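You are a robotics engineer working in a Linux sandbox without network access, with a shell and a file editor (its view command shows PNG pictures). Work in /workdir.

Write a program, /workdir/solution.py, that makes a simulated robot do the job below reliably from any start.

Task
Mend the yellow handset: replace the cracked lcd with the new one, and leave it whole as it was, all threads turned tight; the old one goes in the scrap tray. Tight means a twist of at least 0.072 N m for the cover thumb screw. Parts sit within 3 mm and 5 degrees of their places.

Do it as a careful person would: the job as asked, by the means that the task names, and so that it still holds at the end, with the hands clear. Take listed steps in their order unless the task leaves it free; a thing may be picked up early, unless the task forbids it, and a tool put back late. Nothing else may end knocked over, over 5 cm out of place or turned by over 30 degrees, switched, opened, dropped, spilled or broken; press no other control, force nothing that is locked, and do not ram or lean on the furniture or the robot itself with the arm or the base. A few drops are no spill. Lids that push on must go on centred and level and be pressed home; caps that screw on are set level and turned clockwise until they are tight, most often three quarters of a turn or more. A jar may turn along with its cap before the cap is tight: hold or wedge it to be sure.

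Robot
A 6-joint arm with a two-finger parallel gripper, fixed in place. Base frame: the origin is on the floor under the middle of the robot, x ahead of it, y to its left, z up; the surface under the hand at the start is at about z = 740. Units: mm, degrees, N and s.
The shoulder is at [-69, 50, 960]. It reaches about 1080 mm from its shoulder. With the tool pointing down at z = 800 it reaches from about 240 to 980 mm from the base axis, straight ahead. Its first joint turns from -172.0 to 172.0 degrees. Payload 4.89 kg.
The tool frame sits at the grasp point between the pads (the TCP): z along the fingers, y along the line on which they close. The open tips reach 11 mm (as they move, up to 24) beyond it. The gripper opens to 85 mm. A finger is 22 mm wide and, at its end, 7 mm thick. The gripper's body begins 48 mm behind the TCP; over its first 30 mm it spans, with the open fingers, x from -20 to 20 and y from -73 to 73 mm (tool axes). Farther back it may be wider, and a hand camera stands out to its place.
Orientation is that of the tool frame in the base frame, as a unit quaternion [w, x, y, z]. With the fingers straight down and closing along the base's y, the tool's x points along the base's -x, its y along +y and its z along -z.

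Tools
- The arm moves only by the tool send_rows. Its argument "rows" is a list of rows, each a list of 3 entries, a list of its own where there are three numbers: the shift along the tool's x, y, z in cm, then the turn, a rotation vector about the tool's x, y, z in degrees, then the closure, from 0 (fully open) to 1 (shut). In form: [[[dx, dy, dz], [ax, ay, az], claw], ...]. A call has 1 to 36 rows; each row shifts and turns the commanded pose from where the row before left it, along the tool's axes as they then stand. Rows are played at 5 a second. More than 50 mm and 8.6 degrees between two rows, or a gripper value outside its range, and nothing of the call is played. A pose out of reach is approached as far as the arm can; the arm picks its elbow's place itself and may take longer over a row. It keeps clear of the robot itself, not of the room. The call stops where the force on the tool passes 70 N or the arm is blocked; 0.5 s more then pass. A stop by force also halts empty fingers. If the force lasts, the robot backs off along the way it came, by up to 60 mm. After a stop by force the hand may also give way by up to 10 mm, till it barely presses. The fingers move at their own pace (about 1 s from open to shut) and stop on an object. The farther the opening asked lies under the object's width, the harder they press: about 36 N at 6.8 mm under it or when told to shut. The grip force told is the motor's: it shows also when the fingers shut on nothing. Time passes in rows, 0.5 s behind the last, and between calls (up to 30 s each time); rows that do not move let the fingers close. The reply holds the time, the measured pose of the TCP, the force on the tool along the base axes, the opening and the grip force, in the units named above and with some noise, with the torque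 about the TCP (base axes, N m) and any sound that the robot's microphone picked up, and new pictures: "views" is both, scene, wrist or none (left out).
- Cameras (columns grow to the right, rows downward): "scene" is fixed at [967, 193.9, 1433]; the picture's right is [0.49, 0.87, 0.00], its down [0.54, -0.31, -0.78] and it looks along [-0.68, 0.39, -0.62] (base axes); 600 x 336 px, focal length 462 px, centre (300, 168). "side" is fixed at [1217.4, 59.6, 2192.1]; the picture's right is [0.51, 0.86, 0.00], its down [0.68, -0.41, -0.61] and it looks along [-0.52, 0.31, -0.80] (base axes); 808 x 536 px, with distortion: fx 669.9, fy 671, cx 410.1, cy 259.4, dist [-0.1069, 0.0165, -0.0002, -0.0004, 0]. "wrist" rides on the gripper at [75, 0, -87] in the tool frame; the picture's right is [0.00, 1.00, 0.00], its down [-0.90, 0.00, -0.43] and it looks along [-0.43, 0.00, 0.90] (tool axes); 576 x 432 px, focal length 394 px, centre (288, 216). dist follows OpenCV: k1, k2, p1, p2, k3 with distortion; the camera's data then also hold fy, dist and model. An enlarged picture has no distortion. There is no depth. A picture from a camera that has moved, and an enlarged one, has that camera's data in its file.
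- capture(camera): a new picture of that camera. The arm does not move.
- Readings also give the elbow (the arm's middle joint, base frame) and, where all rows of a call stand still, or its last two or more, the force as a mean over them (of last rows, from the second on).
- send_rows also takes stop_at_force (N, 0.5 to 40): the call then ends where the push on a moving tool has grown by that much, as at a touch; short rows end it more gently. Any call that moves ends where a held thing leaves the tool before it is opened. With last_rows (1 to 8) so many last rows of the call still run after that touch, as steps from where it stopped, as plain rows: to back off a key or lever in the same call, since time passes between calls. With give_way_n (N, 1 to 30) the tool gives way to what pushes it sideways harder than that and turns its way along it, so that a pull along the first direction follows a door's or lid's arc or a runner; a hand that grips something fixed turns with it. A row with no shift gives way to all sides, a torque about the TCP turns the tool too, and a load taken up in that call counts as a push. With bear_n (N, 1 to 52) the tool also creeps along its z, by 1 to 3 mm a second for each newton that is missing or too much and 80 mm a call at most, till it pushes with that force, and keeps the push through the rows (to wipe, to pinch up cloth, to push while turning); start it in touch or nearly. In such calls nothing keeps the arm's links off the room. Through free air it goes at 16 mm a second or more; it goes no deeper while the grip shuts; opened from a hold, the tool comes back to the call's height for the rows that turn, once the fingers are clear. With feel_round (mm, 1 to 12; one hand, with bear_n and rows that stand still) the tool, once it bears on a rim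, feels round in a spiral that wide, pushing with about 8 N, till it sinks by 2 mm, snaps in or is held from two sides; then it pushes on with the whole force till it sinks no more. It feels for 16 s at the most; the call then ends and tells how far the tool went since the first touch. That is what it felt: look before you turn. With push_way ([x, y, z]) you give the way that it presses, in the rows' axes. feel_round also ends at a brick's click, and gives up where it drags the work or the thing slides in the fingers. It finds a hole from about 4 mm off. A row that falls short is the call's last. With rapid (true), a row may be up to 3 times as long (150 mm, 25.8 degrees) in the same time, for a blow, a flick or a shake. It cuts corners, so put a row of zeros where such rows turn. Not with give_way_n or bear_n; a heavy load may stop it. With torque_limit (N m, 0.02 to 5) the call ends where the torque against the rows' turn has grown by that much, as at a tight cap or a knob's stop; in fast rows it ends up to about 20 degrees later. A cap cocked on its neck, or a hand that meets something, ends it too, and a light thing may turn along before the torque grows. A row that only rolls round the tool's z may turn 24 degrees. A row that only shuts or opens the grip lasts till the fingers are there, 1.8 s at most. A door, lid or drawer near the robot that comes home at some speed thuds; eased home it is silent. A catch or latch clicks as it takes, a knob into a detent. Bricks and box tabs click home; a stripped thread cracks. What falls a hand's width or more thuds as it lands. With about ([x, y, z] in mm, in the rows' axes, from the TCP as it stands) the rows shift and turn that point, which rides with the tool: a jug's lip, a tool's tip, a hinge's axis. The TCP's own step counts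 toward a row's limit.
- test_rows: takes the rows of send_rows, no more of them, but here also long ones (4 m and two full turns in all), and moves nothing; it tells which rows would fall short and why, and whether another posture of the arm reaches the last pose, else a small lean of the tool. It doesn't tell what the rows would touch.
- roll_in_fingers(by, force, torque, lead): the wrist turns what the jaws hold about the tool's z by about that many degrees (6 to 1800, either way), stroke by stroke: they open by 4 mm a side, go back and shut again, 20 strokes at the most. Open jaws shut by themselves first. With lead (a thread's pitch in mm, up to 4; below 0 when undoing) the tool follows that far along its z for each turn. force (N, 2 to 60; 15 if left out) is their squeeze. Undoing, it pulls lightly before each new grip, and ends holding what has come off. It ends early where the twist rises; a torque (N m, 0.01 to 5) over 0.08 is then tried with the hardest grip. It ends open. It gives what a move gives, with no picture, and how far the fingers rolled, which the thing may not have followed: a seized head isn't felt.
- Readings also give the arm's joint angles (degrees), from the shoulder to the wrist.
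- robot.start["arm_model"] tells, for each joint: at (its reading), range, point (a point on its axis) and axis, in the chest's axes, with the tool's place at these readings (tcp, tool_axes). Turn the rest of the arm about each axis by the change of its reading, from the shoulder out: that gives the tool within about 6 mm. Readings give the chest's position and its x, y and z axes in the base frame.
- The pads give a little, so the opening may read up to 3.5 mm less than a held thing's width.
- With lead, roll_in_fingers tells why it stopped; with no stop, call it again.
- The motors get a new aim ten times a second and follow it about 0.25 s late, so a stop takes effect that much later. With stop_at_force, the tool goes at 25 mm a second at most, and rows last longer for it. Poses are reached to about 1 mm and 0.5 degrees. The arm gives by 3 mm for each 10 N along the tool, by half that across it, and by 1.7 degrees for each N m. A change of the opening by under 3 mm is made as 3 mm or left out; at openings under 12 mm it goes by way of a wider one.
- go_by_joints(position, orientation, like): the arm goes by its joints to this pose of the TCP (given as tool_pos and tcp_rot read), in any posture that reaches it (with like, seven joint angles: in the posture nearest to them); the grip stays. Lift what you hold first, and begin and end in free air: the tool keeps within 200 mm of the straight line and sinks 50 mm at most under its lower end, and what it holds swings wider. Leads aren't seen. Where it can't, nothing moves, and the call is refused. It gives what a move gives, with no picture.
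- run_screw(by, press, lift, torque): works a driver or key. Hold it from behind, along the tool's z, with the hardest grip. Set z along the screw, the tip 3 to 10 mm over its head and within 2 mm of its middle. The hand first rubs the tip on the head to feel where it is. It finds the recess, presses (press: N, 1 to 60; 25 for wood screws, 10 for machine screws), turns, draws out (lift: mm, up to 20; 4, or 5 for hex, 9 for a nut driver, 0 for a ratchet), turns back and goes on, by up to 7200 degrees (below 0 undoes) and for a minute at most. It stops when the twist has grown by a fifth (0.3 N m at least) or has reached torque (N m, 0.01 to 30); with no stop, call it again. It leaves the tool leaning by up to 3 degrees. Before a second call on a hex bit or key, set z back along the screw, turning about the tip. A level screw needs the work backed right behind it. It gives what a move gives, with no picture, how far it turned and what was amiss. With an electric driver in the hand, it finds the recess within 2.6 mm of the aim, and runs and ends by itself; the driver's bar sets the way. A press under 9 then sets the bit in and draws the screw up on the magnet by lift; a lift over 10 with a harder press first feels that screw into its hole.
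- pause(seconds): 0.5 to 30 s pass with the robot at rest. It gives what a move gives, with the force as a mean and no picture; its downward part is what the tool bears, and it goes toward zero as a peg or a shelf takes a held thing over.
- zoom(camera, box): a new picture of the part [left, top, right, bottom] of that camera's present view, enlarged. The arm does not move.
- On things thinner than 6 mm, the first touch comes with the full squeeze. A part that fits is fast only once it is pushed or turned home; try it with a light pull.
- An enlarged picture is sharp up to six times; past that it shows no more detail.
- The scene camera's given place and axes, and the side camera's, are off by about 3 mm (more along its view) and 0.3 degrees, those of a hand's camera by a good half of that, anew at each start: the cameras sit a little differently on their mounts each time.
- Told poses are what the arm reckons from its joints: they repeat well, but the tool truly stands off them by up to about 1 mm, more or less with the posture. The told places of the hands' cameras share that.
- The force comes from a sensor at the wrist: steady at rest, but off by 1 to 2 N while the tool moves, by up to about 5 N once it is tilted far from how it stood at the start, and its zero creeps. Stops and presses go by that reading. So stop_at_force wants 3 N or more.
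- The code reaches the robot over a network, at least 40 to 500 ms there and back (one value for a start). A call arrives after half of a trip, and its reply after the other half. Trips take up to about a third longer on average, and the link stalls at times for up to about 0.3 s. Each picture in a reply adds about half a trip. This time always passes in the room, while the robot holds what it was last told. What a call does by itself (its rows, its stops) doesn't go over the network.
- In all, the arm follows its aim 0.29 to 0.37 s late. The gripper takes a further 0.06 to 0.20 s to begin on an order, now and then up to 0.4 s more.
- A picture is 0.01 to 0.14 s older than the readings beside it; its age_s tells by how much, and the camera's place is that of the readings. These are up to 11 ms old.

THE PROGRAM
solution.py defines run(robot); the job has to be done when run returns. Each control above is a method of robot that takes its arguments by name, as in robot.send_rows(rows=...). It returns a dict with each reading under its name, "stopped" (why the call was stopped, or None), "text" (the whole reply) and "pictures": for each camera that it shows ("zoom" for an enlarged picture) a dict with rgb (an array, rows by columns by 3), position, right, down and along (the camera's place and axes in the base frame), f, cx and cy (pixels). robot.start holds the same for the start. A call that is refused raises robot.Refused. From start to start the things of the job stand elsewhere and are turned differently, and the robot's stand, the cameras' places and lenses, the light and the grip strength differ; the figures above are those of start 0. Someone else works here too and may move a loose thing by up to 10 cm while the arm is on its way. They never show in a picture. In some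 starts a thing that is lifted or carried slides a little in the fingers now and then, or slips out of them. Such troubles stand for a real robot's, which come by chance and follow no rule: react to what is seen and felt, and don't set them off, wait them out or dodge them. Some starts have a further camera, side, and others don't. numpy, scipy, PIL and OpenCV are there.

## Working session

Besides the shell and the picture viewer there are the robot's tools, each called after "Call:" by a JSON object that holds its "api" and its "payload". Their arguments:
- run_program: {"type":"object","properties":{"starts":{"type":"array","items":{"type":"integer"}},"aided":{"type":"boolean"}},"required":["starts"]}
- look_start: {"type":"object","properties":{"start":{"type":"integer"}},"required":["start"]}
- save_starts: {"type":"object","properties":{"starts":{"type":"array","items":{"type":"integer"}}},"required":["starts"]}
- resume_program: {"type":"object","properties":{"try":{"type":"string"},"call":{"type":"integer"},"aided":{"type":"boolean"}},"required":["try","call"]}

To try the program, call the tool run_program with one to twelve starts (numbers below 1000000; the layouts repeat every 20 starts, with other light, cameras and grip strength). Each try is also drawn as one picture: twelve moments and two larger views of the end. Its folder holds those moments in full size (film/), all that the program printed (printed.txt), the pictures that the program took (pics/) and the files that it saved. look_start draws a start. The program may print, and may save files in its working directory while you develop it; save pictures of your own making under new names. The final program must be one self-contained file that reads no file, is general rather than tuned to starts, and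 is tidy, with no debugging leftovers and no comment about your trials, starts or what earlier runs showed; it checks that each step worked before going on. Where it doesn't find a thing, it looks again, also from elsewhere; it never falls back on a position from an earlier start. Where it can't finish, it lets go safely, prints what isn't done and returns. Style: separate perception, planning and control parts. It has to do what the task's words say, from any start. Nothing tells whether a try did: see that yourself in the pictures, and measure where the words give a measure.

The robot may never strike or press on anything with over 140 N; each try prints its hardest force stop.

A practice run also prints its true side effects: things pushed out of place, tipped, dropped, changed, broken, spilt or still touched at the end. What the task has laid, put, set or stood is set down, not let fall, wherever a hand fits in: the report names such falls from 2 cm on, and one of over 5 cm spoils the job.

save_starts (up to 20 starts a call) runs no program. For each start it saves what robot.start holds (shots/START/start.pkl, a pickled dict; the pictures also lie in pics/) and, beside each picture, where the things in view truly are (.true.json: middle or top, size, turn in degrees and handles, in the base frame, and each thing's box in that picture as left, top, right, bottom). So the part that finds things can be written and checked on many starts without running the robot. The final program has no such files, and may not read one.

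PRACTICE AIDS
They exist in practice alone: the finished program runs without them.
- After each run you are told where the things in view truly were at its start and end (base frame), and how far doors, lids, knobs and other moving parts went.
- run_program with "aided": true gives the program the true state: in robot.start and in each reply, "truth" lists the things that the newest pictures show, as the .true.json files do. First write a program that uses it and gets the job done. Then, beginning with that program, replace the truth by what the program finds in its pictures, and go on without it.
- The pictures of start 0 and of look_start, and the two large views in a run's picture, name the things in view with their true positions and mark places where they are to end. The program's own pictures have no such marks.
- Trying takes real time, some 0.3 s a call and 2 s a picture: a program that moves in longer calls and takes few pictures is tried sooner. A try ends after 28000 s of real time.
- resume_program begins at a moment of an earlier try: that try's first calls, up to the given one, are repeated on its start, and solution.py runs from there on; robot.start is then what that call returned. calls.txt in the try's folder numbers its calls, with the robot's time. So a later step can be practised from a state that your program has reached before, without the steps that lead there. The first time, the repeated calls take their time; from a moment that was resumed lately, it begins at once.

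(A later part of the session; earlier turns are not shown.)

```bash
cd /workdir; cat dev/src/c_perception.py
```

```text
# ======================================================================================
# Perception
# ======================================================================================

Fit = namedtuple("Fit", "pose support seen")

# How far a fit may stray from its first guess: three shifts, three turns in the thing's frame.
SAME_PLANE = (20, 20, 0.02, 0.01, 0.01, 20)
LEVEL = (20, 20, 4, 0.3, 0.3, 20)
ANY_POSE = (20, 20, 20, 30, 30, 20)


def chroma(rgb):
    logs = np.log(rgb + 8.0)
    return logs[..., [0, 2]] - logs[..., [1]]


def table_tint(rgb):
    """The table's colour, as ratios to green, in a picture that shows much of it."""
    soft = cv2.blur(rgb, (5, 5))[::3, ::3].reshape(-1, 3).astype(np.float32)
    tints = chroma(soft[soft[:, 1] > 50])
    tint = np.array([0.08, -0.21])
    for radius in (0.12, 0.1, 0.07, 0.05, 0.04):
        near = np.linalg.norm(tints - tint, axis=1) < radius
        if near.any():
            tint = np.median(tints[near], axis=0)
    return tint


def camera_pose(picture):
    pose = shift(*picture["position"])
    axes = np.array([picture["right"], picture["down"], picture["along"]], float).T
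    pose[:3, :3] = Rotation.from_matrix(axes).as_matrix()
    return pose


class View:
    """A picture, balanced so that the table is grey, with the camera that took it."""

    def __init__(self, picture, pose, tint):
        self.pose, self.tint = pose, tint
        self.tool = None    # for the hand's camera: where the tool was
        self.focal = np.array([picture["f"], picture.get("fy") or picture["f"]])
        self.centre = np.array([picture["cx"], picture["cy"]]) - 0.5
        dist = picture.get("dist")
        self.radial = (0, 0, 0) if dist is None else (dist[0], dist[1], dist[4])
        gains = np.exp(-np.array([tint[0], 0, tint[1]]))
        balanced = (picture["rgb"] + 8.0) * gains - 8.0
        self.rgb = cv2.GaussianBlur(balanced.clip(0).astype(np.float32), (0, 0), 0.8)
        self.clear = np.zeros(self.rgb.shape[:2], np.uint8)
        self.clear[2:-2, 2:-2] = 1

    def project(self, points, camera=None):
        camera = self.pose if camera is None else camera
        local = (points - camera[:3, 3]) @ camera[:3, :3]
        flat = local[..., :2] / np.maximum(local[..., 2:], 1.0)
        r2 = np.minimum((flat ** 2).sum(-1, keepdims=True), 1.5)
        k1, k2, k3 = self.radial
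        pixels = flat * (1 + r2 * (k1 + r2 * (k2 + r2 * k3))) * self.focal + self.centre
        return pixels.clip(-3000, 3000)

    def shows(self, points, margin):
        """Whether all the points are in sight, with a level margin around them."""
        corners = lattice([-margin, margin], [-margin, margin], [0])
        return bool(self.sample(self.clear, points + corners[:, None]).all())

    def hide_fingers(self, gap):
        sections = finger_sections(gap)
        for side in (1, -1):
            rings = [lattice([-half - 1, half + 1], [side * (inner - 1.5), side * (outer + 3)], [z + 1])
                     for z, half, inner, outer in sections]
            for lower, upper in zip(rings, rings[1:]):
                pixels = self.project(apply(self.tool, np.r_[lower, upper]))
                cv2.fillConvexPoly(self.clear, cv2.convexHull(pixels.round().astype(np.int32)), 0)

    def sample(self, image, points, how=cv2.INTER_NEAREST):
        """The image at a two-dimensional array of points in the base frame; 0 outside."""
        return cv2.remap(image, self.project(points).astype(np.float32), None, how)

    @cached_property
    def colours(self):
        """The colour class of each pixel; 0 where the picture is hidden."""
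        a, b = np.moveaxis(chroma(self.rgb), -1, 0)
        light = self.rgb[..., 1]
        tan = (np.hypot(a, b) < 0.085) & (self.clear > 0) & (light > 35)
        table = np.median(light[tan]) if tan.mean() > 0.02 else np.median(light)
        rules = [(self.clear == 0, 0),
                 ((a > 0.55) | ((a > 0.3) & (b > 0.05)), RED),
                 ((b < -0.3) & (a > -0.15) & (a < 0.27) & (a < -0.4 * b), YELLOW),
                 ((a > 0.1) & (b < 0.05), ORANGE),
                 ((a < -0.18) & (b < 0.07), GREEN),
                 ((b > 0.38) & (a + b > -0.1), BLUE),
                 (a < -0.28, CYAN),
                 (tan & (light > 0.4 * table), TABLE),
                 (light < 0.55 * table, DARK),
                 ((b - a > 0.1) & (b < 0.38), GREY)]
        return np.select(*zip(*rules), OTHER).astype(np.uint16)


def search(view, thing, centre, radius, most=3, least=0.6):
    """Level poses within radius of centre (at its height) where the thing's colours match."""
    step = 2.0
    inner = int(radius / step)
    outer = inner + int((np.hypot(*thing.size[:2]) / 2 + 32) / step)
    ticks = np.arange(-outer, outer + 1) * step
    grid = lattice(ticks, ticks, [thing.face]).reshape(len(ticks), len(ticks), 3)
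    from_above = view.sample(view.colours, grid + centre)
    window = np.arange(-inner, inner + 1) * step
    within = np.hypot(window[:, None], window) <= radius
    found = []
    for yaw in range(0, 360, 6):
        frame = level(centre, yaw)
        turning = cv2.getRotationMatrix2D((outer, outer), -yaw, 1.0)
        colours = cv2.warpAffine(from_above, turning, from_above.shape, flags=cv2.INTER_NEAREST)
        score = 0.0
        for classes, rectangles in thing.patches:
            sums = cv2.integral((colours & classes > 0).astype(np.uint8))
            hits = area = 0
            for bounds in rectangles:
                x0, x1, y0, y1 = np.round(np.array(bounds) / step).astype(int) + (0, 1, 0, 1)
                at = [[sums[outer - inner + x:outer + inner + x + 1, outer - inner + y:outer + inner + y + 1]
                       for y in (y0, y1)] for x in (x0, x1)]
                hits = hits + at[1][1] - at[1][0] - at[0][1] + at[0][0]
                area += (x1 - x0) * (y1 - y0)
            score = score + np.log(hits.astype(np.float32) / area + 0.01)
        score = np.exp(score / len(thing.patches)) * within
        for _ in range(most):
            i, j = np.unravel_index(score.argmax(), score.shape)
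            found.append((score[i, j], frame @ shift(window[i], window[j])))
            score[max(0, i - 15):i + 15, max(0, j - 15):j + 15] = 0
    best, apart = [], 0.7 * thing.size[0]
    for score, pose in sorted(found, key=lambda entry: -entry[0]):
        if score >= least and all(np.linalg.norm(place_of(pose) - place_of(p)) > apart for p in best):
            best.append(pose)
    return best[:most]


def match_edges(view, edges, pose, reach):
    """Seek the edges within reach of where the pose puts them.

    Returns the model points that were found, their pixels, the directions across them (scaled
    to give mm), and the number of points that the view could have shown.
    """
    points = apply(pose, edges.points)
    normals = edges.normals @ pose[:3, :3].T
    rays = view.pose[:3, 3] - points
    height = rays @ pose[:3, 2]
    wall_seen = edges.walls * (rays * normals).sum(1) / np.maximum(height, 1.0)
    offsets = np.linspace(-reach - 1, reach + 1, 61)
    lines = points[:, None] + offsets[:, None] * normals[:, None]
    usable = (view.sample(view.clear, lines).min(1) > 0) & (height > 0) & (wall_seen < 0.35)

    profiles = view.sample(view.rgb, lines, cv2.INTER_LINEAR) @ edges.mixes.swapaxes(1, 2)
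    pixels = view.project(points)
    along = view.project(points + np.cross(pose[:3, 2], normals)) - pixels
    across = np.c_[along[:, 1], -along[:, 0]] / (np.linalg.norm(along, axis=1, keepdims=True) + 1e-9)
    scale = ((view.project(points + normals) - pixels) * across).sum(1)
    usable &= np.abs(scale) > 0.2
    if not usable.any():
        return points[:0], pixels[:0], pixels[:0], 0

    spacing = offsets[1] - offsets[0]
    span = int(np.clip(round(1.0 / np.median(np.abs(scale[usable])) / spacing), 1, 12))
    drops = (profiles[:, :-2 * span] - profiles[:, 2 * span:]).max(-1)
    drops = cv2.blur(drops, (span | 1, 1))
    middle = offsets[span:-span]
    peaks = np.zeros(drops.shape, bool)
    peaks[:, 1:-1] = (drops[:, 1:-1] >= drops[:, :-2]) & (drops[:, 1:-1] > drops[:, 2:])
    merit = np.sqrt(drops.clip(0)) * peaks * np.exp(-0.5 * (middle / reach) ** 2)
    rows, best = np.arange(len(points)), merit.argmax(1).clip(1, len(middle) - 2)
    before, peak, after = (drops[rows, best + i] for i in (-1, 0, 1))
    offset = middle[best] + 0.5 * spacing * (before - after) / np.minimum(before - 2 * peak + after, -1e-6)
    found = usable & (merit.max(1) > 0) & (peak > 4.0)
    targets = view.project(points[found] + offset[found, None] * normals[found])
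    return edges.points[found], targets, across[found] / scale[found, None], int(usable.sum())


def least_misses(misses, state, sigma, noise):
    """Robust Gauss-Newton steps on misses(state), with a prior of width sigma about zero."""
    for _ in range(4):
        miss = misses(state)
        slopes = np.array([misses(state + 0.01 * unit) - miss for unit in np.eye(len(state))]).T / 0.01
        weights = (noise * (1 + (miss / noise) ** 2)) ** -2
        normal = slopes.T @ (slopes * weights[:, None]) + np.diag(sigma ** -2)
        state = state - np.linalg.solve(normal, slopes.T @ (weights * miss) + state / sigma ** 2)
    return state


def edge_misses(views, matches, pose, correction=np.eye(4)):
    return np.concatenate([
        ((view.project(apply(pose, points), view.pose @ correction) - targets) * across).sum(1)
        for view, (points, targets, across, _) in zip(views, matches)])


def fit(thing, guess, views, slack, reaches=(5, 4, 3, 2, 1.2, 0.8)):
    """Fit a thing's edges to the views. The support is the share of the edges in sight that
    were found where they belong; seen is the share of all its edges that were in sight."""
    state = np.zeros(6)
    for reach in reaches:
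        matches = [match_edges(view, thing.edges, guess @ nudge(state), reach) for view in views]
        state = least_misses(lambda step: edge_misses(views, matches, guess @ nudge(step)),
                             state, np.array(slack, float), 0.4 * reach)
    pose = guess @ nudge(state)
    in_sight = sum(match[3] for match in matches)
    pixel = np.concatenate([np.linalg.norm(match[2], axis=1) for match in matches])
    agreeing = (np.abs(edge_misses(views, matches, pose)) < np.maximum(0.5, 0.8 * pixel)).sum()
    return Fit(pose, agreeing / max(in_sight, 1), in_sight / len(views) / len(thing.edges.points))


def calibrate(thing, guess, poses, views):
    """From a level thing's poses as each view saw it, find its true pose and the correction
    of the hand camera's told place that makes the views agree. The guess gives its height."""
    matches = [match_edges(view, thing.edges, pose, 0.8) for view, pose in zip(views, poses)]
    sigma = np.array([20, 20, 0.05, 0.03, 0.03, 20, 2, 2, 3, 0.2, 0.2, 0.2])
    state = np.zeros(12)
    for noise in (10, 3, 1, 0.3):
        state = least_misses(
            lambda step: edge_misses(views, matches, guess @ nudge(step[:6]), nudge(step[6:])),
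            state, sigma, noise)
    return guess @ nudge(state[:6]), nudge(state[6:])


def merit(found):
    return found.support * min(1.0, found.seen / 0.35)


def bears_marks(lcd, pose, views):
    """The new LCD is told by its green sticker, the old one by an orange tab without a sticker."""
    def shows(colour, x):
        spot = apply(pose, lattice(x + np.linspace(-3.5, 3.5, 4), np.linspace(-3.5, 3.5, 4), [lcd.face]))
        return max(np.mean(view.sample(view.colours, spot[None]) == colour) for view in views) > 0.3
    return shows(GREEN, -4.5) if lcd is NEW_LCD else shows(ORANGE, 17.5) and not shows(GREEN, -4.5)


def variants(thing):
    """The shifts and turns by which a pose that was found by the thing's colours may be off."""
    if thing is TRAY:
        return [shift(x, y) @ spin(z=turn) for turn in (0, 90) for x, y in ((0, 0), (5, 5), (5, -5), (-5, 5), (-5, -5))]
    turns = (0, 180) if thing is COVER else (0, 90) if thing.name == LCD_GLASS.name else (0,)
    return [spin(z=turn) for turn in turns]


def best_fit(thing, guesses, views, slack):
    """The best of the fits from several guesses, or None if none of them is convincing."""
    fits = [fit(thing, guess @ variant, views, slack) for guess in guesses for variant in variants(thing)]
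    if thing in LCDS:
        fits = [found for found in fits if bears_marks(thing, found.pose, views)]
    found = max(fits, key=merit, default=None)
    return found if found is not None and merit(found) > 0.6 else None


def offset(thing, pose, other):
    """How far the thing's corners lie apart in two poses, at most: sideways and in height."""
    apart = apply(pose, thing.corners) - apply(other, thing.corners)
    return np.hypot(apart[:, 0], apart[:, 1]).max(), np.abs(apart[:, 2]).max()


def fit_held(thing, held, view):
    """A held thing's pose in the tool's frame. It may have slid, but lies midway between the pads."""
    if thing in LCDS:       # their grey outline is easily mistaken for what lies behind it
        thing = replace(thing, edges=Edges(*(column[thing.edges.walls == 0] for column in thing.edges)))
    found = fit(thing, view.tool @ held, [view], SAME_PLANE)
    slack = (10, 0.3, 5, 0.1, 15, 0.3) if abs(held[1, 1]) > 0.7 else (0.3, 10, 5, 15, 0.1, 0.3)
    slides = [(0, 0, 0)] if found.support > 0.8 else itertools.product((0, -6, 6), (0, 4), (0, -10, 10))
    slid = max((fit(thing, view.tool @ shift(x, 0, z) @ spin(y=pitch) @ held, [view], slack)
                for x, z, pitch in slides), key=merit)
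    if slid.support > max(0.75, found.support + 0.05):
        found = slid
    if found.support > 0.55:
        held = inv(view.tool) @ found.pose
    return shift(y=-held[1, 3]) @ held


def fit_anyhow(thing, rough, table, views):
    """Fit a thing that may lie higher than was thought, or aslant."""
    guesses = [guess for height, view in itertools.product((0, 7, 14, 22, 32, 42), views)
               for guess in search(view, thing, (*rough[:2, 3], table + height), 30, most=1, least=0.3)]
    found = best_fit(thing, guesses, views, ANY_POSE)
    if found is not None and merit(found) > 0.8:
        return found
    face = shift(z=thing.face)
    tips = [face @ spin(*tip) @ inv(face) for tip in ((0, 0), (25, 0), (-25, 0), (50, 0), (-50, 0), (0, 25), (0, -25))]
    return best_fit(thing, [guess @ tip for guess in guesses for tip in tips], views, ANY_POSE)


# A screw mirrors what is around it, so it is told by the run of its edges alone.

Sighting = namedtuple("Sighting", "score centre axis")      # of a screw's head
EDGE_BINS = 12


def edge_maps(view, scale, tolerance, sharpness):
    """For each direction, how clearly an edge runs that way within a tolerance of each pixel.
    The scale is in pixels a mm. A sharpness over 1 marks soft edges down, such as a shadow's."""
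    logs = np.log(view.rgb + 8.0)
    length, width, half = 0.7 * scale, max(0.8, 0.13 * scale), int(1.8 * scale)
    y, x = np.mgrid[-half:half + 1, -half:half + 1]
    powers = []
    for angle in np.arange(EDGE_BINS) * np.pi / EDGE_BINS:
        along, across = x * np.cos(angle) + y * np.sin(angle), y * np.cos(angle) - x * np.sin(angle)
        kernel = across * np.exp(-0.5 * ((along / length) ** 2 + (across / width) ** 2))
        powers.append(np.square(cv2.filter2D(logs, -1, kernel / np.abs(kernel).sum())).mean(-1))
    strongest = np.max(powers, axis=0)
    around = sharpness * cv2.GaussianBlur(strongest, (0, 0), length)
    clearness = powers / (np.maximum(strongest, around) + 4 * np.median(strongest) + 1e-12)
    disc = cv2.getStructuringElement(cv2.MORPH_ELLIPSE, (2 * int(tolerance * scale) + 1,) * 2)
    blur = max(0.5, 0.4 * tolerance * scale)
    return np.array([cv2.GaussianBlur(cv2.dilate(each, disc), (0, 0), blur) * view.clear for each in clearness])


def head_edges(axis, side, eye):
    """Points on the edges of a screw's head that an eye sees, each with the way its edge runs."""
    front = np.cross(side, axis)
    angles = (np.arange(20) + 0.5) * np.pi / 10
    ring = np.outer(np.cos(angles), side) + np.outer(np.sin(angles), front)
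    rims = [(4.4 * end * axis + 7.4 * out, tangent) for out, tangent in zip(ring, np.cross(axis, ring))
            for end in (1, -1) if end * axis @ eye > 0.1 or out @ front > 0]
    flanks = [(along * axis + 7.4 * out, axis) for along in (-3.3, -1.1, 1.1, 3.3) for out in (side, -side)]
    knurls = [(along * axis + 7.4 * out, axis) for along in (-2, 2) for out in ring[[2, 4, 5, 7]]]
    return rims + flanks + knurls


def shank_edges(axis, side, eye):
    """The same for as much of its shank as the head does not hide."""
    hidden = 7.4 * axis @ eye / (np.cross(side, axis) @ eye + 1e-9)
    return [(across * side - (4.5 + far) * axis, axis)
            for far in (1, 2, 3, 4, 5) if far > hidden for across in (-1.8, -0.9, 0.9, 1.8)]


def edge_scores(view, edges, centres, axes, tolerance, sharpness):
    """How clearly a narrow view shows such edges, from 0 to 1, for each axis at each centre."""
    middle = centres.mean(0)
    eye = place_of(view.pose) - middle
    distance = np.linalg.norm(eye)
    maps = edge_maps(view, view.focal[0] / distance, tolerance, sharpness)
    pixels = view.project(centres) - view.project(middle)
    limits = np.array(view.clear.shape[::-1]) - 1
    scores = np.full((len(axes), len(centres)), 0.4)
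    for axis, row in zip(axes, scores):
        side = np.cross(axis, eye)
        samples = np.array(edges(axis, side / (np.linalg.norm(side) + 1e-9), eye / distance))
        if len(samples):
            at = view.project(middle + samples[:, 0])
            runs = view.project(middle + samples.sum(1)) - at
            lengths = np.linalg.norm(runs, axis=1)
            bins = np.round(np.arctan2(runs[:, 1], runs[:, 0]) / np.pi * EDGE_BINS).astype(int) % EDGE_BINS
            x, y = np.moveaxis((pixels[:, None] + at).round().astype(int).clip(0, limits), -1, 0)
            row[:] = maps[bins, y, x] @ lengths / lengths.sum()
    return scores


def directions(slants, spacing):
    """Unit vectors at these angles from the vertical, about so many degrees apart."""
    return np.array([(np.sin(slant) * np.cos(heading), np.sin(slant) * np.sin(heading), np.cos(slant))
                     for slant in np.radians(slants)
                     for heading in np.linspace(0, 2 * np.pi, int(360 * np.sin(slant) / spacing) + 1, False)])


def best_head(views, centres, axes, tolerance):
    scores = np.mean([edge_scores(view, head_edges, centres, axes, tolerance, 2) for view in views], axis=0)
    i, j = np.unravel_index(scores.argmax(), scores.shape)
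    return Sighting(scores[i, j], centres[j], axes[i])


def seek_screw(view, centres):
    """The likeliest of these places for the head of a screw that has come to rest."""
    axes, storeys = directions((0, LEANING, 90), 15), (centres[:, 2] - centres[:, 2].min()) // 14
    sightings = (best_head([view], centres[storeys == storey], axes, 0.6) for storey in set(storeys))
    return max(sightings, key=lambda sighting: sighting.score)


def fit_screw(views, rough):
    """From close views of a place: how well a screw fits there, and its pose, with y level."""
    ticks = np.arange(-6, 6.1)
    first = best_head(views, rough + lattice(ticks, ticks, ticks), directions(range(0, 91, 10), 10), 0.5)
    axes, ticks = directions(np.arange(0, 105, 2.0), 2.5), np.arange(-1.2, 1.3, 0.2)
    axes = axes[axes @ first.axis > np.cos(np.radians(12))]
    _, centre, axis = best_head(views, first.centre + lattice(ticks, ticks, ticks), axes, 0.15)
    ways = np.array([axis, -axis])
    shanks = sum(edge_scores(view, shank_edges, centre[None], ways, 0.3, 1) for view in views)
    x, y, z = ways[shanks.argmax()]
    heading, slant = np.degrees([np.arctan2(y, x), np.arccos(z)])
    return first.score, level(centre, heading) @ spin(y=slant) @ shift(z=-SCREW_HEAD)


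class Cameras:
    """Takes pictures and turns them into views."""

    def __init__(self, robot, arm):
        self.robot, self.arm = robot, arm
        pictures = robot.start["pictures"]
        self.fixed = [name for name in pictures if name != "wrist"]
        self.mount = inv(arm.tool) @ camera_pose(pictures["wrist"])     # of the hand camera
        self.tint = None    # of the table in the hand camera, once it has seen plenty of it

    def view(self, camera="wrist"):
        if camera != "wrist":
            picture = self.robot.capture(camera=camera)["pictures"][camera]
            return View(picture, camera_pose(picture), table_tint(picture["rgb"]))
        return self.from_hand(self.arm.picture())

    def from_hand(self, picture):
        tint = table_tint(picture["rgb"]) if self.tint is None else self.tint
        view = View(picture, self.arm.tool @ self.mount, tint)
        view.tool = self.arm.tool
        view.hide_fingers(self.arm.gap)
        return view

    def enlarged(self, view, points, margin):
        """The part of the hand camera's present view that has the points in it, with a margin."""
        half = margin * view.focal[0] / np.linalg.norm(place_of(view.pose) - points.mean(0))
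        pixels = view.project(points).clip(half, np.array(view.clear.shape[::-1]) - half)
        box = np.r_[pixels.min(0) - half, pixels.max(0) + half].round().astype(int).tolist()
        return self.from_hand(self.robot.zoom(camera="wrist", box=box)["pictures"]["zoom"])
```

```bash
cd /workdir; cat dev/src/f_job.py
```

```text
# ======================================================================================
# The job
# ======================================================================================

SURVEY_POINTS = ((-120, -30), (170, -10), (0, -130), (-220, 60), (290, 40), (0, 110), (200, -160), (-200, -160))

ROLL_LIMIT = 165.0      # of the last joint, either way
TIGHT = 0.072           # N m


class Hands:
    """Finding, picking up and setting down: the skills that the steps of the job share."""

    def __init__(self, robot):
        self.arm = Arm(robot)
        self.kinematics = self.arm.kinematics
        self.cameras = Cameras(robot, self.arm)
        self.bench = None
        self.load = None    # the thing in the fingers
        self.held = None    # its pose in the tool's frame
        self.fumbles = 0    # attempts in a row that did not get hold of a flat thing

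    # ---- getting about

    def lowest_point(self, tool):
        points = hand_points(self.arm.gap)
        if self.load:
            points = np.r_[points, apply(self.held, self.load.hull)]
        return apply(tool, points)[:, 2].min()

    def travel(self, target):
        """Go to a pose, over everything that stands along the way."""
        start = self.arm.aim
        radius = 50 if self.load and self.load.size[0] < 70 else 80
        floor = self.bench.ceiling(start, target, radius, self.load) + (HEADROOM if self.load else 20)
        ends = [raised(pose, max(0.0, floor - self.lowest_point(pose))) for pose in (start, target)]
        self.arm.go(*ends, target, pace=STEADY if self.load else BRISK)

    def clear_above(self, tool):
        """The pose straight above this one at which the hand and its load pass over all near it."""
        radius = 50 if self.load and self.load.size[0] < 70 else 80
        floor = self.bench.ceiling(tool, tool, radius, self.load) + HEADROOM
        return raised(tool, max(0.0, floor - self.lowest_point(tool)))

    def look_at(self, point, height, yaw, sideways=0.0):
        tool = plan_look(self.kinematics, point, height, yaw, sideways, self.bench)
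        if tool is None:
            return None
        if not self.load:
            self.arm.claw = 0.0
        self.travel(tool)
        return self.cameras.view()

    def along_handset(self):
        """The yaw along the handset that leaves the last joint the most room."""
        def roll(yaw):
            joints = self.kinematics.solve(level(apply(self.bench.handset, (0, 0, 100)), yaw) @ DOWN)
            return np.inf if joints is None else abs(joints[6]) + (yaw != yaws[0]) * 120
        yaws = [yaw_of(self.bench.handset) + turn for turn in (0, 180)]
        return min(yaws, key=roll)

    # ---- finding

    def spot(self, view, thing, point):
        """Rough poses in the workplace at which a view from high above seems to show a thing."""
        return [pose for pose in search(view, thing, point, 300) if self.bench.within_workplace(pose)]

    def survey(self, turn=0):
        """Look over the bench from one place after another, and note bare table and fittings.
        Yields each view with the point in its middle."""
        bench = self.bench
        for x, y in SURVEY_POINTS:
            point = apply(bench.handset, (x, y, 0))
            view = self.look_at(point, 280, self.along_handset() + turn)
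            if view is None:
                continue
            bench.note_bare_table(view)
            for thing in set(FITTINGS) - set(bench.poses):
                found = best_fit(thing, self.spot(view, thing, point), [view], SAME_PLANE)
                if found is not None:
                    bench.poses[thing] = found.pose
            yield view, point

    def look_closely(self, thing, pose):
        """Views of a thing from its left and from its right."""
        yaw = self.along_handset()
        if thing not in FITTINGS:
            yaw = min((yaw_of(pose) + turn for turn in (0, 180)), key=lambda other: abs(wrap(other - yaw)))
        views = [self.look_at(apply(pose, (0, 0, thing.face)), 105, yaw, side) for side in (-40, 40)]
        return [view for view in views if view is not None]

    def measure(self, thing, guess):
        """Look closely for a thing at or near the guess; its pose, or None."""
        views = self.look_closely(thing, guess)
        if not views:
            return None
        slack = SAME_PLANE if thing in FITTINGS else ANY_POSE
        found = fit(thing, guess, views, slack)
        if merit(found) > 0.8 and max(offset(thing, found.pose, guess)) < 4:
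            return self.come_to_rest(thing, found.pose, views)
        for rough in [pose for view in views for pose in search(view, thing, place_of(guess), 130, least=0.4)][:4]:
            if np.linalg.norm(rough[:2, 3] - guess[:2, 3]) > 15:
                views, guess = self.look_closely(thing, rough) or views, rough
            found = best_fit(thing, [rough], views, slack) if thing in FITTINGS \
                else fit_anyhow(thing, rough, self.bench.table, views)
            if found is not None:
                return self.come_to_rest(thing, found.pose, views)
        return None

    def come_to_rest(self, thing, pose, views):
        """A thing that is found as good as flat in its seat or on the table is taken to be just
        that. The loose things next to it are measured anew, as they may be in the fingers' way."""
        if thing in FITTINGS:
            return pose
        centre = (*pose[:2, 3], self.bench.table)
        for other in FITTINGS:
            guesses = [guess for view in views for guess in search(view, other, centre, 100, least=0.45)]
            known = self.bench.poses.get(other)
            if known is not None and np.linalg.norm(place_of(known) - centre) < 100:
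                guesses.append(known)
            found = best_fit(other, guesses, views, SAME_PLANE)
            if found is not None:
                self.bench.poses[other] = found.pose
        floors = [(self.bench.seat(thing)[2, 3], FLUSH)] if thing.seat else []
        for height, within in floors + [(self.bench.table, 2 * FLUSH)]:
            if offset(thing, pose, laid_flat(pose, height))[1] < within:
                return fit(thing, laid_flat(pose, height), views, SAME_PLANE).pose
        return pose

    def guesses(self, thing, last):
        """Where to look for a thing, and for which side of it: where it was last seen, then
        wherever its colours show on the bench."""
        for turn in (0, 60, -60):
            if last is not None:
                yield from ((side, last @ spin(z=turn)) for side in (thing, thing.reverse) if side)
            for view, point in self.survey(turn):
                yield from ((thing, pose) for pose in self.spot(view, thing, point))

    def locate(self, thing):
        """Find a thing and note where it is. Returns it as it lies: as itself or, if it is
        upside down, as its reverse."""
        poses = self.bench.poses
        for side, guess in self.guesses(thing, poses.get(thing, poses.get(thing.reverse))):
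            pose = self.measure(side, guess)
            poses.pop(thing, None)
            poses.pop(thing.reverse, None)
            if pose is not None:
                poses[side] = pose
                return side
        raise Failure(f"the {thing.name} is not to be found")

    def confirm(self, thing):
        """One more look from where the hand is, since loose things may get moved."""
        found = fit(thing, self.bench.poses[thing], [self.cameras.view()], SAME_PLANE)
        if found.support < 0.55 or offset(thing, found.pose, self.bench.poses[thing])[0] > 4:
            raise Setback(f"the {thing.name} is no longer where it was")
        self.bench.poses[thing] = found.pose
        return found.pose

    def feel_height(self, expected):
        """From above, touch what is expected at a height with the fingertips; its height, or None."""
        arm, reach = self.arm, tip_reach(PROBE_GAP)
        arm.claw = 1 - PROBE_GAP / FULL_GAP
        arm.go(at_height(arm.aim, expected + reach + 14))
        touched = arm.lower_to(expected + reach - 8, force=3.5, creep=20)
        height = arm.tool[2, 3] - reach
        arm.rise(HOVER)
        return height if touched else None

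    # ---- picking up and setting down

    def take_hold(self, thing, grip, tool, squeeze=7, within=2.5):
        """From straight behind a tool pose, bring the open fingers there and shut them."""
        arm = self.arm
        arm.go(tool @ shift(z=-14), pace=2 * SLOW, within=CLOSELY)
        arm.feel(14 * tool[:3, 2], force=4)
        if place_of(inv(arm.tool) @ tool)[2] > 2.0:
            raise Setback(f"the fingers met something on their way to the {thing.name}")
        if not arm.grasp(grip.width, squeeze, within):
            raise Setback(f"the fingers did not get hold of the {thing.name}")
        x, _, z = place_of(inv(arm.tool) @ tool)
        return shift(x, 0, z) @ inv(grip.tool)

    def pick(self, thing, grip):
        self.arm.claw = 1 - grip.opening / FULL_GAP
        self.travel(self.bench.poses[thing] @ grip.tool @ shift(z=-HOVER))
        self.fumbles += 1
        self.held = self.take_hold(thing, grip, self.confirm(thing) @ grip.tool)
        self.load = thing
        self.lift_clear()
        self.fumbles = 0
        self.check_load()

    def lift_clear(self):
        if not self.arm.draw_up_to(self.clear_above(self.arm.aim)[2, 3]):
            name = self.load.name
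            self.arm.lower_to(self.arm.aim[2, 3] - 30, force=4, creep=30)
            self.let_go()
            raise Setback(f"the {name} is caught")

    def check_load(self):
        """See how the load lies in the fingers now."""
        if self.load in LAYERS + LCDS:
            self.held = fit_held(self.load, self.held, self.cameras.view())

    def carry_over(self, place):
        """Bring the load to right above a place; returns the tool pose that puts it there."""
        for stop in self.bench.plan_route(self.load, self.held, self.arm.aim @ self.held, place):
            self.travel(self.clear_above(stop @ inv(self.held)))
        self.check_load()
        return place @ inv(self.held)

    def let_go(self):
        """Open the fingers, note where the load stays behind, and draw the hand away."""
        arm = self.arm
        if self.load:
            self.bench.poses[self.load] = arm.tool @ self.held
        self.load = None
        arm.jaws(min(FULL_GAP, arm.gap + 11))
        arm.go(arm.aim @ shift(z=-HOVER), pace=STEADY / 2)

    def set_down(self, place):
        """Lower the load at a place till it, or the fingers, rest on the floor there."""
        arm, thing = self.arm, self.load
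        floor = self.bench.floor_under([place_of(place)], without=thing)[0]
        tool = self.carry_over(place)
        arm.go(self.clear_above(tool), pace=SLOW)
        height = tool[2, 3] + floor - self.lowest_point(tool)
        arm.lower_to(height - 5, force=3.5, creep=11)
        if arm.tool[2, 3] > height + 3.5:
            self.lift_clear()
            return False
        self.let_go()
        if thing not in SCREWS:
            self.bench.poses[thing] = laid_flat(self.bench.poses[thing], floor)
        return True

    def lay_on_table(self):
        """Set the load down on a free spot: a flat thing level, a screw as it is held."""
        lie = self.held if self.load not in SCREWS else shift(*place_of(self.held)) @ DOWN
        for _ in range(4):
            spot = self.bench.plan_spot(self.load, lie, self.arm.tool @ lie)
            if self.set_down(spot @ inv(lie) @ self.held):
                return
            self.bench.note_obstacle(spot, self.load.size[0] / 2)
        raise Failure(f"the {self.load.name} cannot be set down")

    def shove(self, thing):
        """Slide a thing away from what hems it in, with the tips of the shut fingers."""
        arm, shove = self.arm, self.bench.plan_shove(thing, self.along_handset())
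        if shove is None:
            raise Failure(f"there is no room for the fingers at the {thing.name}")
        arm.claw = 1 - PROBE_GAP / FULL_GAP
        self.travel(raised(shove.tool, HOVER))
        if arm.lower_to(shove.tool[2, 3] - 10 * shove.on_top, force=3.5, creep=25):
            arm.press(5, shove.way)
        else:
            arm.feel(shove.way, force=5)
        self.bench.poses[thing] = shift(*(arm.tool - shove.tool)[:2, 3]) @ self.bench.poses[thing]
        arm.rise(HOVER)

    def grip_on(self, thing, to_seat=False):
        """The best grip on a thing; None where there is no room, or the fingers keep missing it."""
        pose = self.bench.poses[thing]
        if self.fumbles < 3 or self.bench.in_seat(thing, pose, 3.0, 3.5):
            return self.bench.plan_grip(thing, pose, self.along_handset(), to_seat)
        return None

    def pick_anyhow(self, thing):
        grip = self.grip_on(thing)
        if grip is None:
            self.fumbles = 0
            self.shove(thing)
            raise Setback(f"the {thing.name} had to be slid into the open first")
        self.pick(thing, grip)

    def move_to_table(self, thing):
        self.pick_anyhow(thing)
        self.lay_on_table()

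    def turn_over(self, lcd):
        plan = self.bench.plan_turnover(lcd) if self.fumbles < 3 else None
        if plan is None:
            self.fumbles = 0
            return self.move_to_table(lcd)
        grip, place = plan
        self.pick(lcd, grip)
        self.set_down(place)


class Repair(Hands):
    """The steps of the job. Each one looks first, so that it can be begun again."""

    def __init__(self, robot):
        super().__init__(robot)
        self.stowed = set()     # the screws that are in the stand

    def steps(self):
        yield "finding the handset", self.find_handset
        yield "looking over the bench", self.look_over_bench
        for screw in SCREWS:
            yield "taking out a thumb screw", lambda: self.take_out_screw(screw)
        for thing in LAYERS:
            yield f"taking off the {thing.name}", lambda: self.lay_aside(thing)
        yield "scrapping the old LCD", self.scrap_old_lcd
        for thing in STACK:
            yield f"fitting the {thing.name}", lambda: self.put_in(thing)
        for screw in SCREWS:
            yield "putting in a thumb screw", lambda: self.put_in_screw(screw)

    # ---- before the work

    def handset_candidates(self):
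        """Places where the cameras see something like the back cover, be it only a picture of it."""
        centre = (300, 450, NOMINAL_TABLE + COVER.seat[2])
        for camera in self.cameras.fixed + ["wrist"]:
            yield from search(self.cameras.view(camera), COVER, centre, 650, least=0.5)
        for bearing in range(0, 121, 30):
            point = apply(spin(z=bearing), (680, 0, centre[2]))
            high = plan_look(self.kinematics, point, 300, bearing)
            if high is not None:
                self.arm.go(high)
                yield from search(self.cameras.view(), COVER, point, 300, least=0.5)

    def find_handset(self):
< truncated lines 326-376 >
...f.press_home()

    def press_home(self):
        """If the handset was pulled out of the jig's clips, press it back by its posts."""
        arm = self.arm
        for post in POSTS * arm.popped:
            arm.claw = 1.0
            self.travel(level(apply(self.bench.handset, (post, 0, POST_TOP + HOVER + 10)), self.along_handset()) @ DOWN)
            if arm.lower_to(arm.aim[2, 3] - HOVER, force=3.5, creep=20):
                arm.press(25)
            arm.rise(HOVER)
        arm.popped = False

    def scrapped(self, lcd):
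        """Whether the old LCD is in the tray: flat, or leaning where the fingers cannot get at it."""
        pose = self.bench.poses[lcd]
        return self.bench.in_tray(pose) and (tilt_of(pose) < 10 or self.grip_on(lcd) is None)

    def scrap_old_lcd(self):
        self.locate(TRAY)
        lcd = self.locate(OLD_LCD)
        if self.scrapped(lcd):
            return
        self.pick_anyhow(lcd)
        if not self.set_down(self.bench.plan_scrap_place(lcd, self.held, yaw_of(self.arm.tool @ self.held))):
            raise Setback("the old LCD met something above the tray's floor")
        if not self.scrapped(self.locate(OLD_LCD)):
            raise Setback("the old LCD does not lie in the tray")

    def put_in(self, thing):
        if self.locate(thing) is not thing:
            self.turn_over(thing.reverse)
            raise Setback(f"the {thing.name} lay upside down")
        if self.bench.in_seat(thing, self.bench.poses[thing]):
            return
        grip = self.grip_on(thing, to_seat=True)
        if grip is None:
            self.move_to_table(thing)
            raise Setback(f"the {thing.name} had to be laid flat first")
        self.pick(thing, grip)
        if not self.insert(self.bench.seat(thing)):
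            if thing is not STACK[0]:
                self.put_in(STACK[STACK.index(thing) - 1])
            raise Setback(f"the {thing.name} did not go into its seat")
        self.let_go()
        if self.locate(thing) is not thing or not self.bench.in_seat(thing, self.bench.poses[thing]):
            raise Setback(f"the {thing.name} is not down in its seat")

    def insert(self, place):
        """Feel the load into a place that it fits closely. If it won't go, it is laid on the table."""
        for turn in (0, 0.4, -0.4):
            if self.arm.feel_in(self.carry_over(place @ spin(z=turn))):
                return True
            self.lift_clear()
        self.lay_on_table()
        return False

    # ---- the thumb screws

    def upright(self, point, roll):
        """A screw's pose with its tip at a point, such that the usual grip on it has the last
        joint at the given angle."""
        grip = usual_grip(SCREWS[0], 0).tool
        return self.kinematics.with_roll(point + place_of(grip), roll) @ inv(grip)

    def grip_screw(self, screw, point, roll):
        grip = usual_grip(screw, 0)
        tool = self.upright(point, roll) @ grip.tool
        self.arm.claw = 1 - grip.opening / FULL_GAP
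        self.travel(raised(tool, HOVER))
        self.held = self.take_hold(screw, grip, tool)

    def release_screw(self, screw, roll):
        """Let go of a screw that stands in a hole, and turn the last joint to an angle."""
        self.arm.jaws(usual_grip(screw, 0).opening)
        self.arm.roll_to(roll)

    def regrip_screw(self, screw):
        if not self.arm.grasp(screw.size[1], squeeze=screw.size[1]):
            raise Setback("the fingers did not get hold of the screw")
        self.held = shift(x=-self.held[0, 3]) @ self.held

    def on_post(self, screw):
        return self.load is not screw and self.bench.in_seat(screw, self.bench.poses[screw], height=2 * SCREW_TRAVEL)

    def feel_screw(self, screw, roll):
        """Touch the head of a screw on its post; how much higher it stands than when tight."""
        seat = self.bench.seat(screw)
        top = apply(seat, (0, 0, screw.size[2]))
        self.travel(self.kinematics.with_roll(top + (0, 0, 45), roll))
        height = self.feel_height(top[2])
        if height is None:
            raise Failure("a thumb screw is missing from its post")
        self.bench.poses[screw] = raised(seat, height - top[2])
        return height - top[2]

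    def screwed_out(self, screw):
        """How much higher the screw in the fingers stands than when tight."""
        return (self.arm.aim @ self.held)[2, 3] - self.bench.seat(screw)[2, 3]

    def hole(self, screw):
        """Where the tip of a screw is when it stands in its hole of the stand."""
        stand = self.bench.poses[STAND]
        along = STAND_HOLES[SCREWS.index(screw)] * np.sign(stand[:3, 0] @ self.bench.handset[:3, 0])
        return apply(stand, (along, 0, STAND.size[2] - SCREW_SHANK))

    def unscrew(self, screw):
        arm = self.arm
        self.feel_screw(screw, ROLL_LIMIT)
        self.grip_screw(screw, place_of(self.bench.poses[screw]), ROLL_LIMIT)
        for _ in range(12):
            threaded = self.screwed_out(screw) < SCREW_TRAVEL - 0.5
            arm.roll_to(-ROLL_LIMIT, lead=SCREW_PITCH * threaded)
            if not threaded:
                turned = arm.aim
                if not arm.feel((0, 0, 3.5), force=4.5):
                    self.load = screw
                    return self.lift_clear()
                arm.follow([turned])
            self.release_screw(screw, ROLL_LIMIT)
            self.regrip_screw(screw)
        raise Failure("a thumb screw does not come off its thread")

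    def insert_screw(self, point, roll, holed):
        """Bring the screw's tip to a point in a hole. As it may have slid in the fingers, the tip
        first touches the top of the holed thing, beside the hole."""
        arm, frame = self.arm, self.bench.poses[holed]
        top = frame[2, 3] + holed.size[2]
        tool = self.carry_over(at_height(self.upright(point + 9 * frame[:3, 1], roll), top))
        if not arm.lower_to(tool[2, 3] - 5, force=3.5, creep=14):
            raise Setback(f"the screw did not meet the {holed.name}")
        slide = (arm.tool @ self.held)[2, 3] - top
        if slide > 1.0:
            self.held = shift(z=slide) @ self.held
        if not self.insert(self.upright(point, roll)):
            raise Setback(f"the screw did not go into the {holed.name}")

    def stow_screw(self, screw):
        """Put the screw in the fingers into its hole of the stand."""
        self.carry_over(self.upright(self.hole(screw), -140))
        self.confirm(STAND)
        self.insert_screw(self.hole(screw), -140, STAND)
        self.let_go()
        self.stowed.add(screw)

    def take_out_screw(self, screw):
        self.locate(STAND)
        if self.on_post(screw):
            self.unscrew(screw)
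        if self.load is screw:
            self.stow_screw(screw)
        else:
            self.retrieve(screw)

    def fetch_screw(self, screw):
        """Take a screw from the stand. Two grips at right angles centre it in the fingers."""
        if screw not in self.stowed:
            self.retrieve(screw)
        self.locate(STAND)
        self.stowed.remove(screw)
        self.grip_screw(screw, self.hole(screw), -50)
        self.release_screw(screw, -140)
        self.regrip_screw(screw)
        self.load = screw
        self.lift_clear()

    def put_in_screw(self, screw):
        seat = self.bench.seat(screw)
        if self.on_post(screw):
            self.feel_screw(screw, -ROLL_LIMIT)
            self.grip_screw(screw, place_of(self.bench.poses[screw]), -ROLL_LIMIT)
        else:
            if self.load is not screw:
                self.fetch_screw(screw)
            self.insert_screw(apply(seat, (0, 0, SCREW_TRAVEL)), -ROLL_LIMIT, COVER)
            self.load, self.bench.poses[screw] = None, raised(seat, SCREW_TRAVEL)
        self.run_down(screw)
        self.tighten(screw)
        self.let_go()
        if self.feel_screw(screw, self.arm.joints[6]) > 1.3:
            self.unscrew(screw)
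            raise Setback("the screw got tight before it was down")

    def centre_on_post(self, screw):
        """Bring the open fingers to the usual grip on the screw that they have just let go of."""
        grip = usual_grip(screw, 0).tool
        point = place_of(raised(self.bench.seat(screw), self.screwed_out(screw)) @ grip)
        self.arm.go(shift(*point - place_of(self.arm.aim)) @ self.arm.aim, within=CLOSELY)
        self.held = inv(grip)

    def run_down(self, screw):
        """Turn the screw in till it begins to bear."""
        for stroke in range(12):
            if self.arm.roll_to(ROLL_LIMIT, lead=SCREW_PITCH * (self.screwed_out(screw) > 0), torque_limit=0.07):
                return
            self.release_screw(screw, -ROLL_LIMIT)
            if stroke == 0:
                self.centre_on_post(screw)
            self.regrip_screw(screw)
        raise Setback("the screw turns without getting tight")

    def tighten(self, screw):
        """Turn on in small steps till the twist stays, also with the wrist at rest."""
        arm = self.arm
        self.release_screw(screw, -100)
        self.centre_on_post(screw)
        idle = arm.resting_twist()
        self.regrip_screw(screw)
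        twists = [0.0, 0.0]
        for _ in range(25):
            arm.roll_to(arm.joints[6] + 8)
            twists.append(arm.twist - idle)
            if min(twists[-1], np.median(twists[-3:])) >= 1.4 * TIGHT:
                return
        if np.mean(twists[-8:]) < TIGHT:
            raise Setback("the screw does not get tight")

    # ---- a thumb screw that has fallen

    def sight_screws(self, screw, radius, yaw):
        """Go over the bench piece by piece, outward from where a screw was last known to be,
        and yield the places where its head seems to be."""
        bench = self.bench
        last = level(apply(bench.poses[screw], (0, 0, SCREW_HEAD)), yaw_of(bench.handset))
        ticks = np.arange(-radius, radius + 1, 50)
        pieces = [bench.resting_places(screw, point, 26)
                  for point in apply(last, sorted(lattice(ticks, ticks, [0]), key=np.linalg.norm))
                  if bench.within_workplace(shift(*point))]
        while pieces:
            view = self.look_at(pieces[0].mean(0), 190, yaw)
            shown = [i for i, places in enumerate(pieces) if view is not None and view.shows(places, 7)]
            sightings = []
            for i in shown:
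                sightings.append(seek_screw(self.cameras.enlarged(view, pieces[i], 12), pieces[i]))
                if sightings[-1].score > 0.66:
                    break
            pieces = [places for i, places in enumerate(pieces) if i and i not in shown[:len(sightings)]]
            sightings.sort(key=lambda sighting: -sighting.score)
            yield from (sighting.centre for sighting in sightings if sighting.score > 0.53)

    def measure_screw(self, screw, head):
        """Look closely at a place; the pose of the screw whose head is there, or None."""
        views = []
        for turn, side in ((0, -40), (0, 40), (90, 0)):
            view = self.look_at(head, 90, self.along_handset() + turn, side)
            if view is not None:
                views.append(self.cameras.enlarged(view, head[None], 20))
        score, pose = fit_screw(views, head) if len(views) > 1 else (0.0, None)
        return self.bench.settled(screw, pose) if score > 0.61 else None

    def find_screw(self, screw):
        for radius, turn in ((100, 0), (200, 90), (400, 0), (400, -90)):
            for head in self.sight_screws(screw, radius, self.along_handset() + turn):
                pose = self.measure_screw(screw, head)
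                if pose is not None:
                    self.bench.poses[screw] = pose
                    return pose
        raise Failure("a thumb screw has fallen and is not to be found")

    def pick_fallen(self, screw, grip, within):
        tool = self.bench.poses[screw] @ grip.tool
        self.arm.claw = 1 - grip.opening / FULL_GAP
        self.travel(tool @ shift(z=-HOVER))
        self.held = self.take_hold(screw, grip, tool, grip.width, within)
        self.load = screw
        self.lift_clear()

    def retrieve(self, screw):
        """Find a screw that has fallen, and turn it up step by step till it stands in its hole."""
        bench = self.bench
        for _ in range(10):
            self.locate(STAND)
            pose, hole = self.find_screw(screw), self.hole(screw)
            if slant_of(pose) < 15 and np.linalg.norm(place_of(pose) - hole) < 3:
                bench.poses[screw] = shift(*hole)
                self.stowed.add(screw)
                return
            plan = bench.plan_turn(screw, hole)
            if plan is None:
                grip = bench.plan_plain_grip(screw)
                if grip is None:
                    raise Failure("there is no room for the fingers at a fallen thumb screw")
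                self.pick_fallen(screw, grip, within=grip.width - 7)
                self.lay_on_table()
                continue
            bench.poses[screw], grip, place = plan
            self.pick_fallen(screw, grip, within=2.5)
            if slant_of(place) > 1:
                self.set_down(place)
            elif self.insert(place):
                self.let_go()
        raise Failure("a fallen thumb screw cannot be stood up again")

    # ---- when a step goes wrong

    def make_safe(self):
        """Get the hand clear of the work, and set down what it holds, unless that is a screw
        in line with the fingers."""
        if self.load and self.arm.holding:
            self.lift_clear()
            if self.load not in SCREWS or slant_of(self.held) < 178 or abs(self.held[0, 3]) > 2:
                self.lay_on_table()
            return
        if self.load:
            self.bench.poses[self.load] = laid_flat(self.arm.tool @ self.held, self.bench.table)
            self.load = None
        with suppress(Setback):
            self.let_go()

    def persist(self, name, step):
        self.fumbles = 0
        for attempt in range(14):
            try:
                if attempt:
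                    self.make_safe()
                return step()
            except Setback as trouble:
                print(f"While {name}: {trouble}.")
        raise Failure("it went wrong again and again")

    def withdraw(self):
        """Leave the work with empty fingers, whatever state it is in."""
        with suppress(Failure, Setback):
            self.make_safe()
        with suppress(Setback):
            if self.load:
                self.arm.lower_to(self.bench.table, force=4, creep=60)
                self.let_go()
        with suppress(Setback):
            self.arm.rise(80)


def run(robot):
    repair = Repair(robot)
    for name, step in repair.steps():
        try:
            repair.persist(name, step)
        except (Failure, robot.Refused) as trouble:
            print(f"Not done, from {name} on: {trouble}.")
            break
    else:
        print("The handset is mended.")
    repair.withdraw()
```

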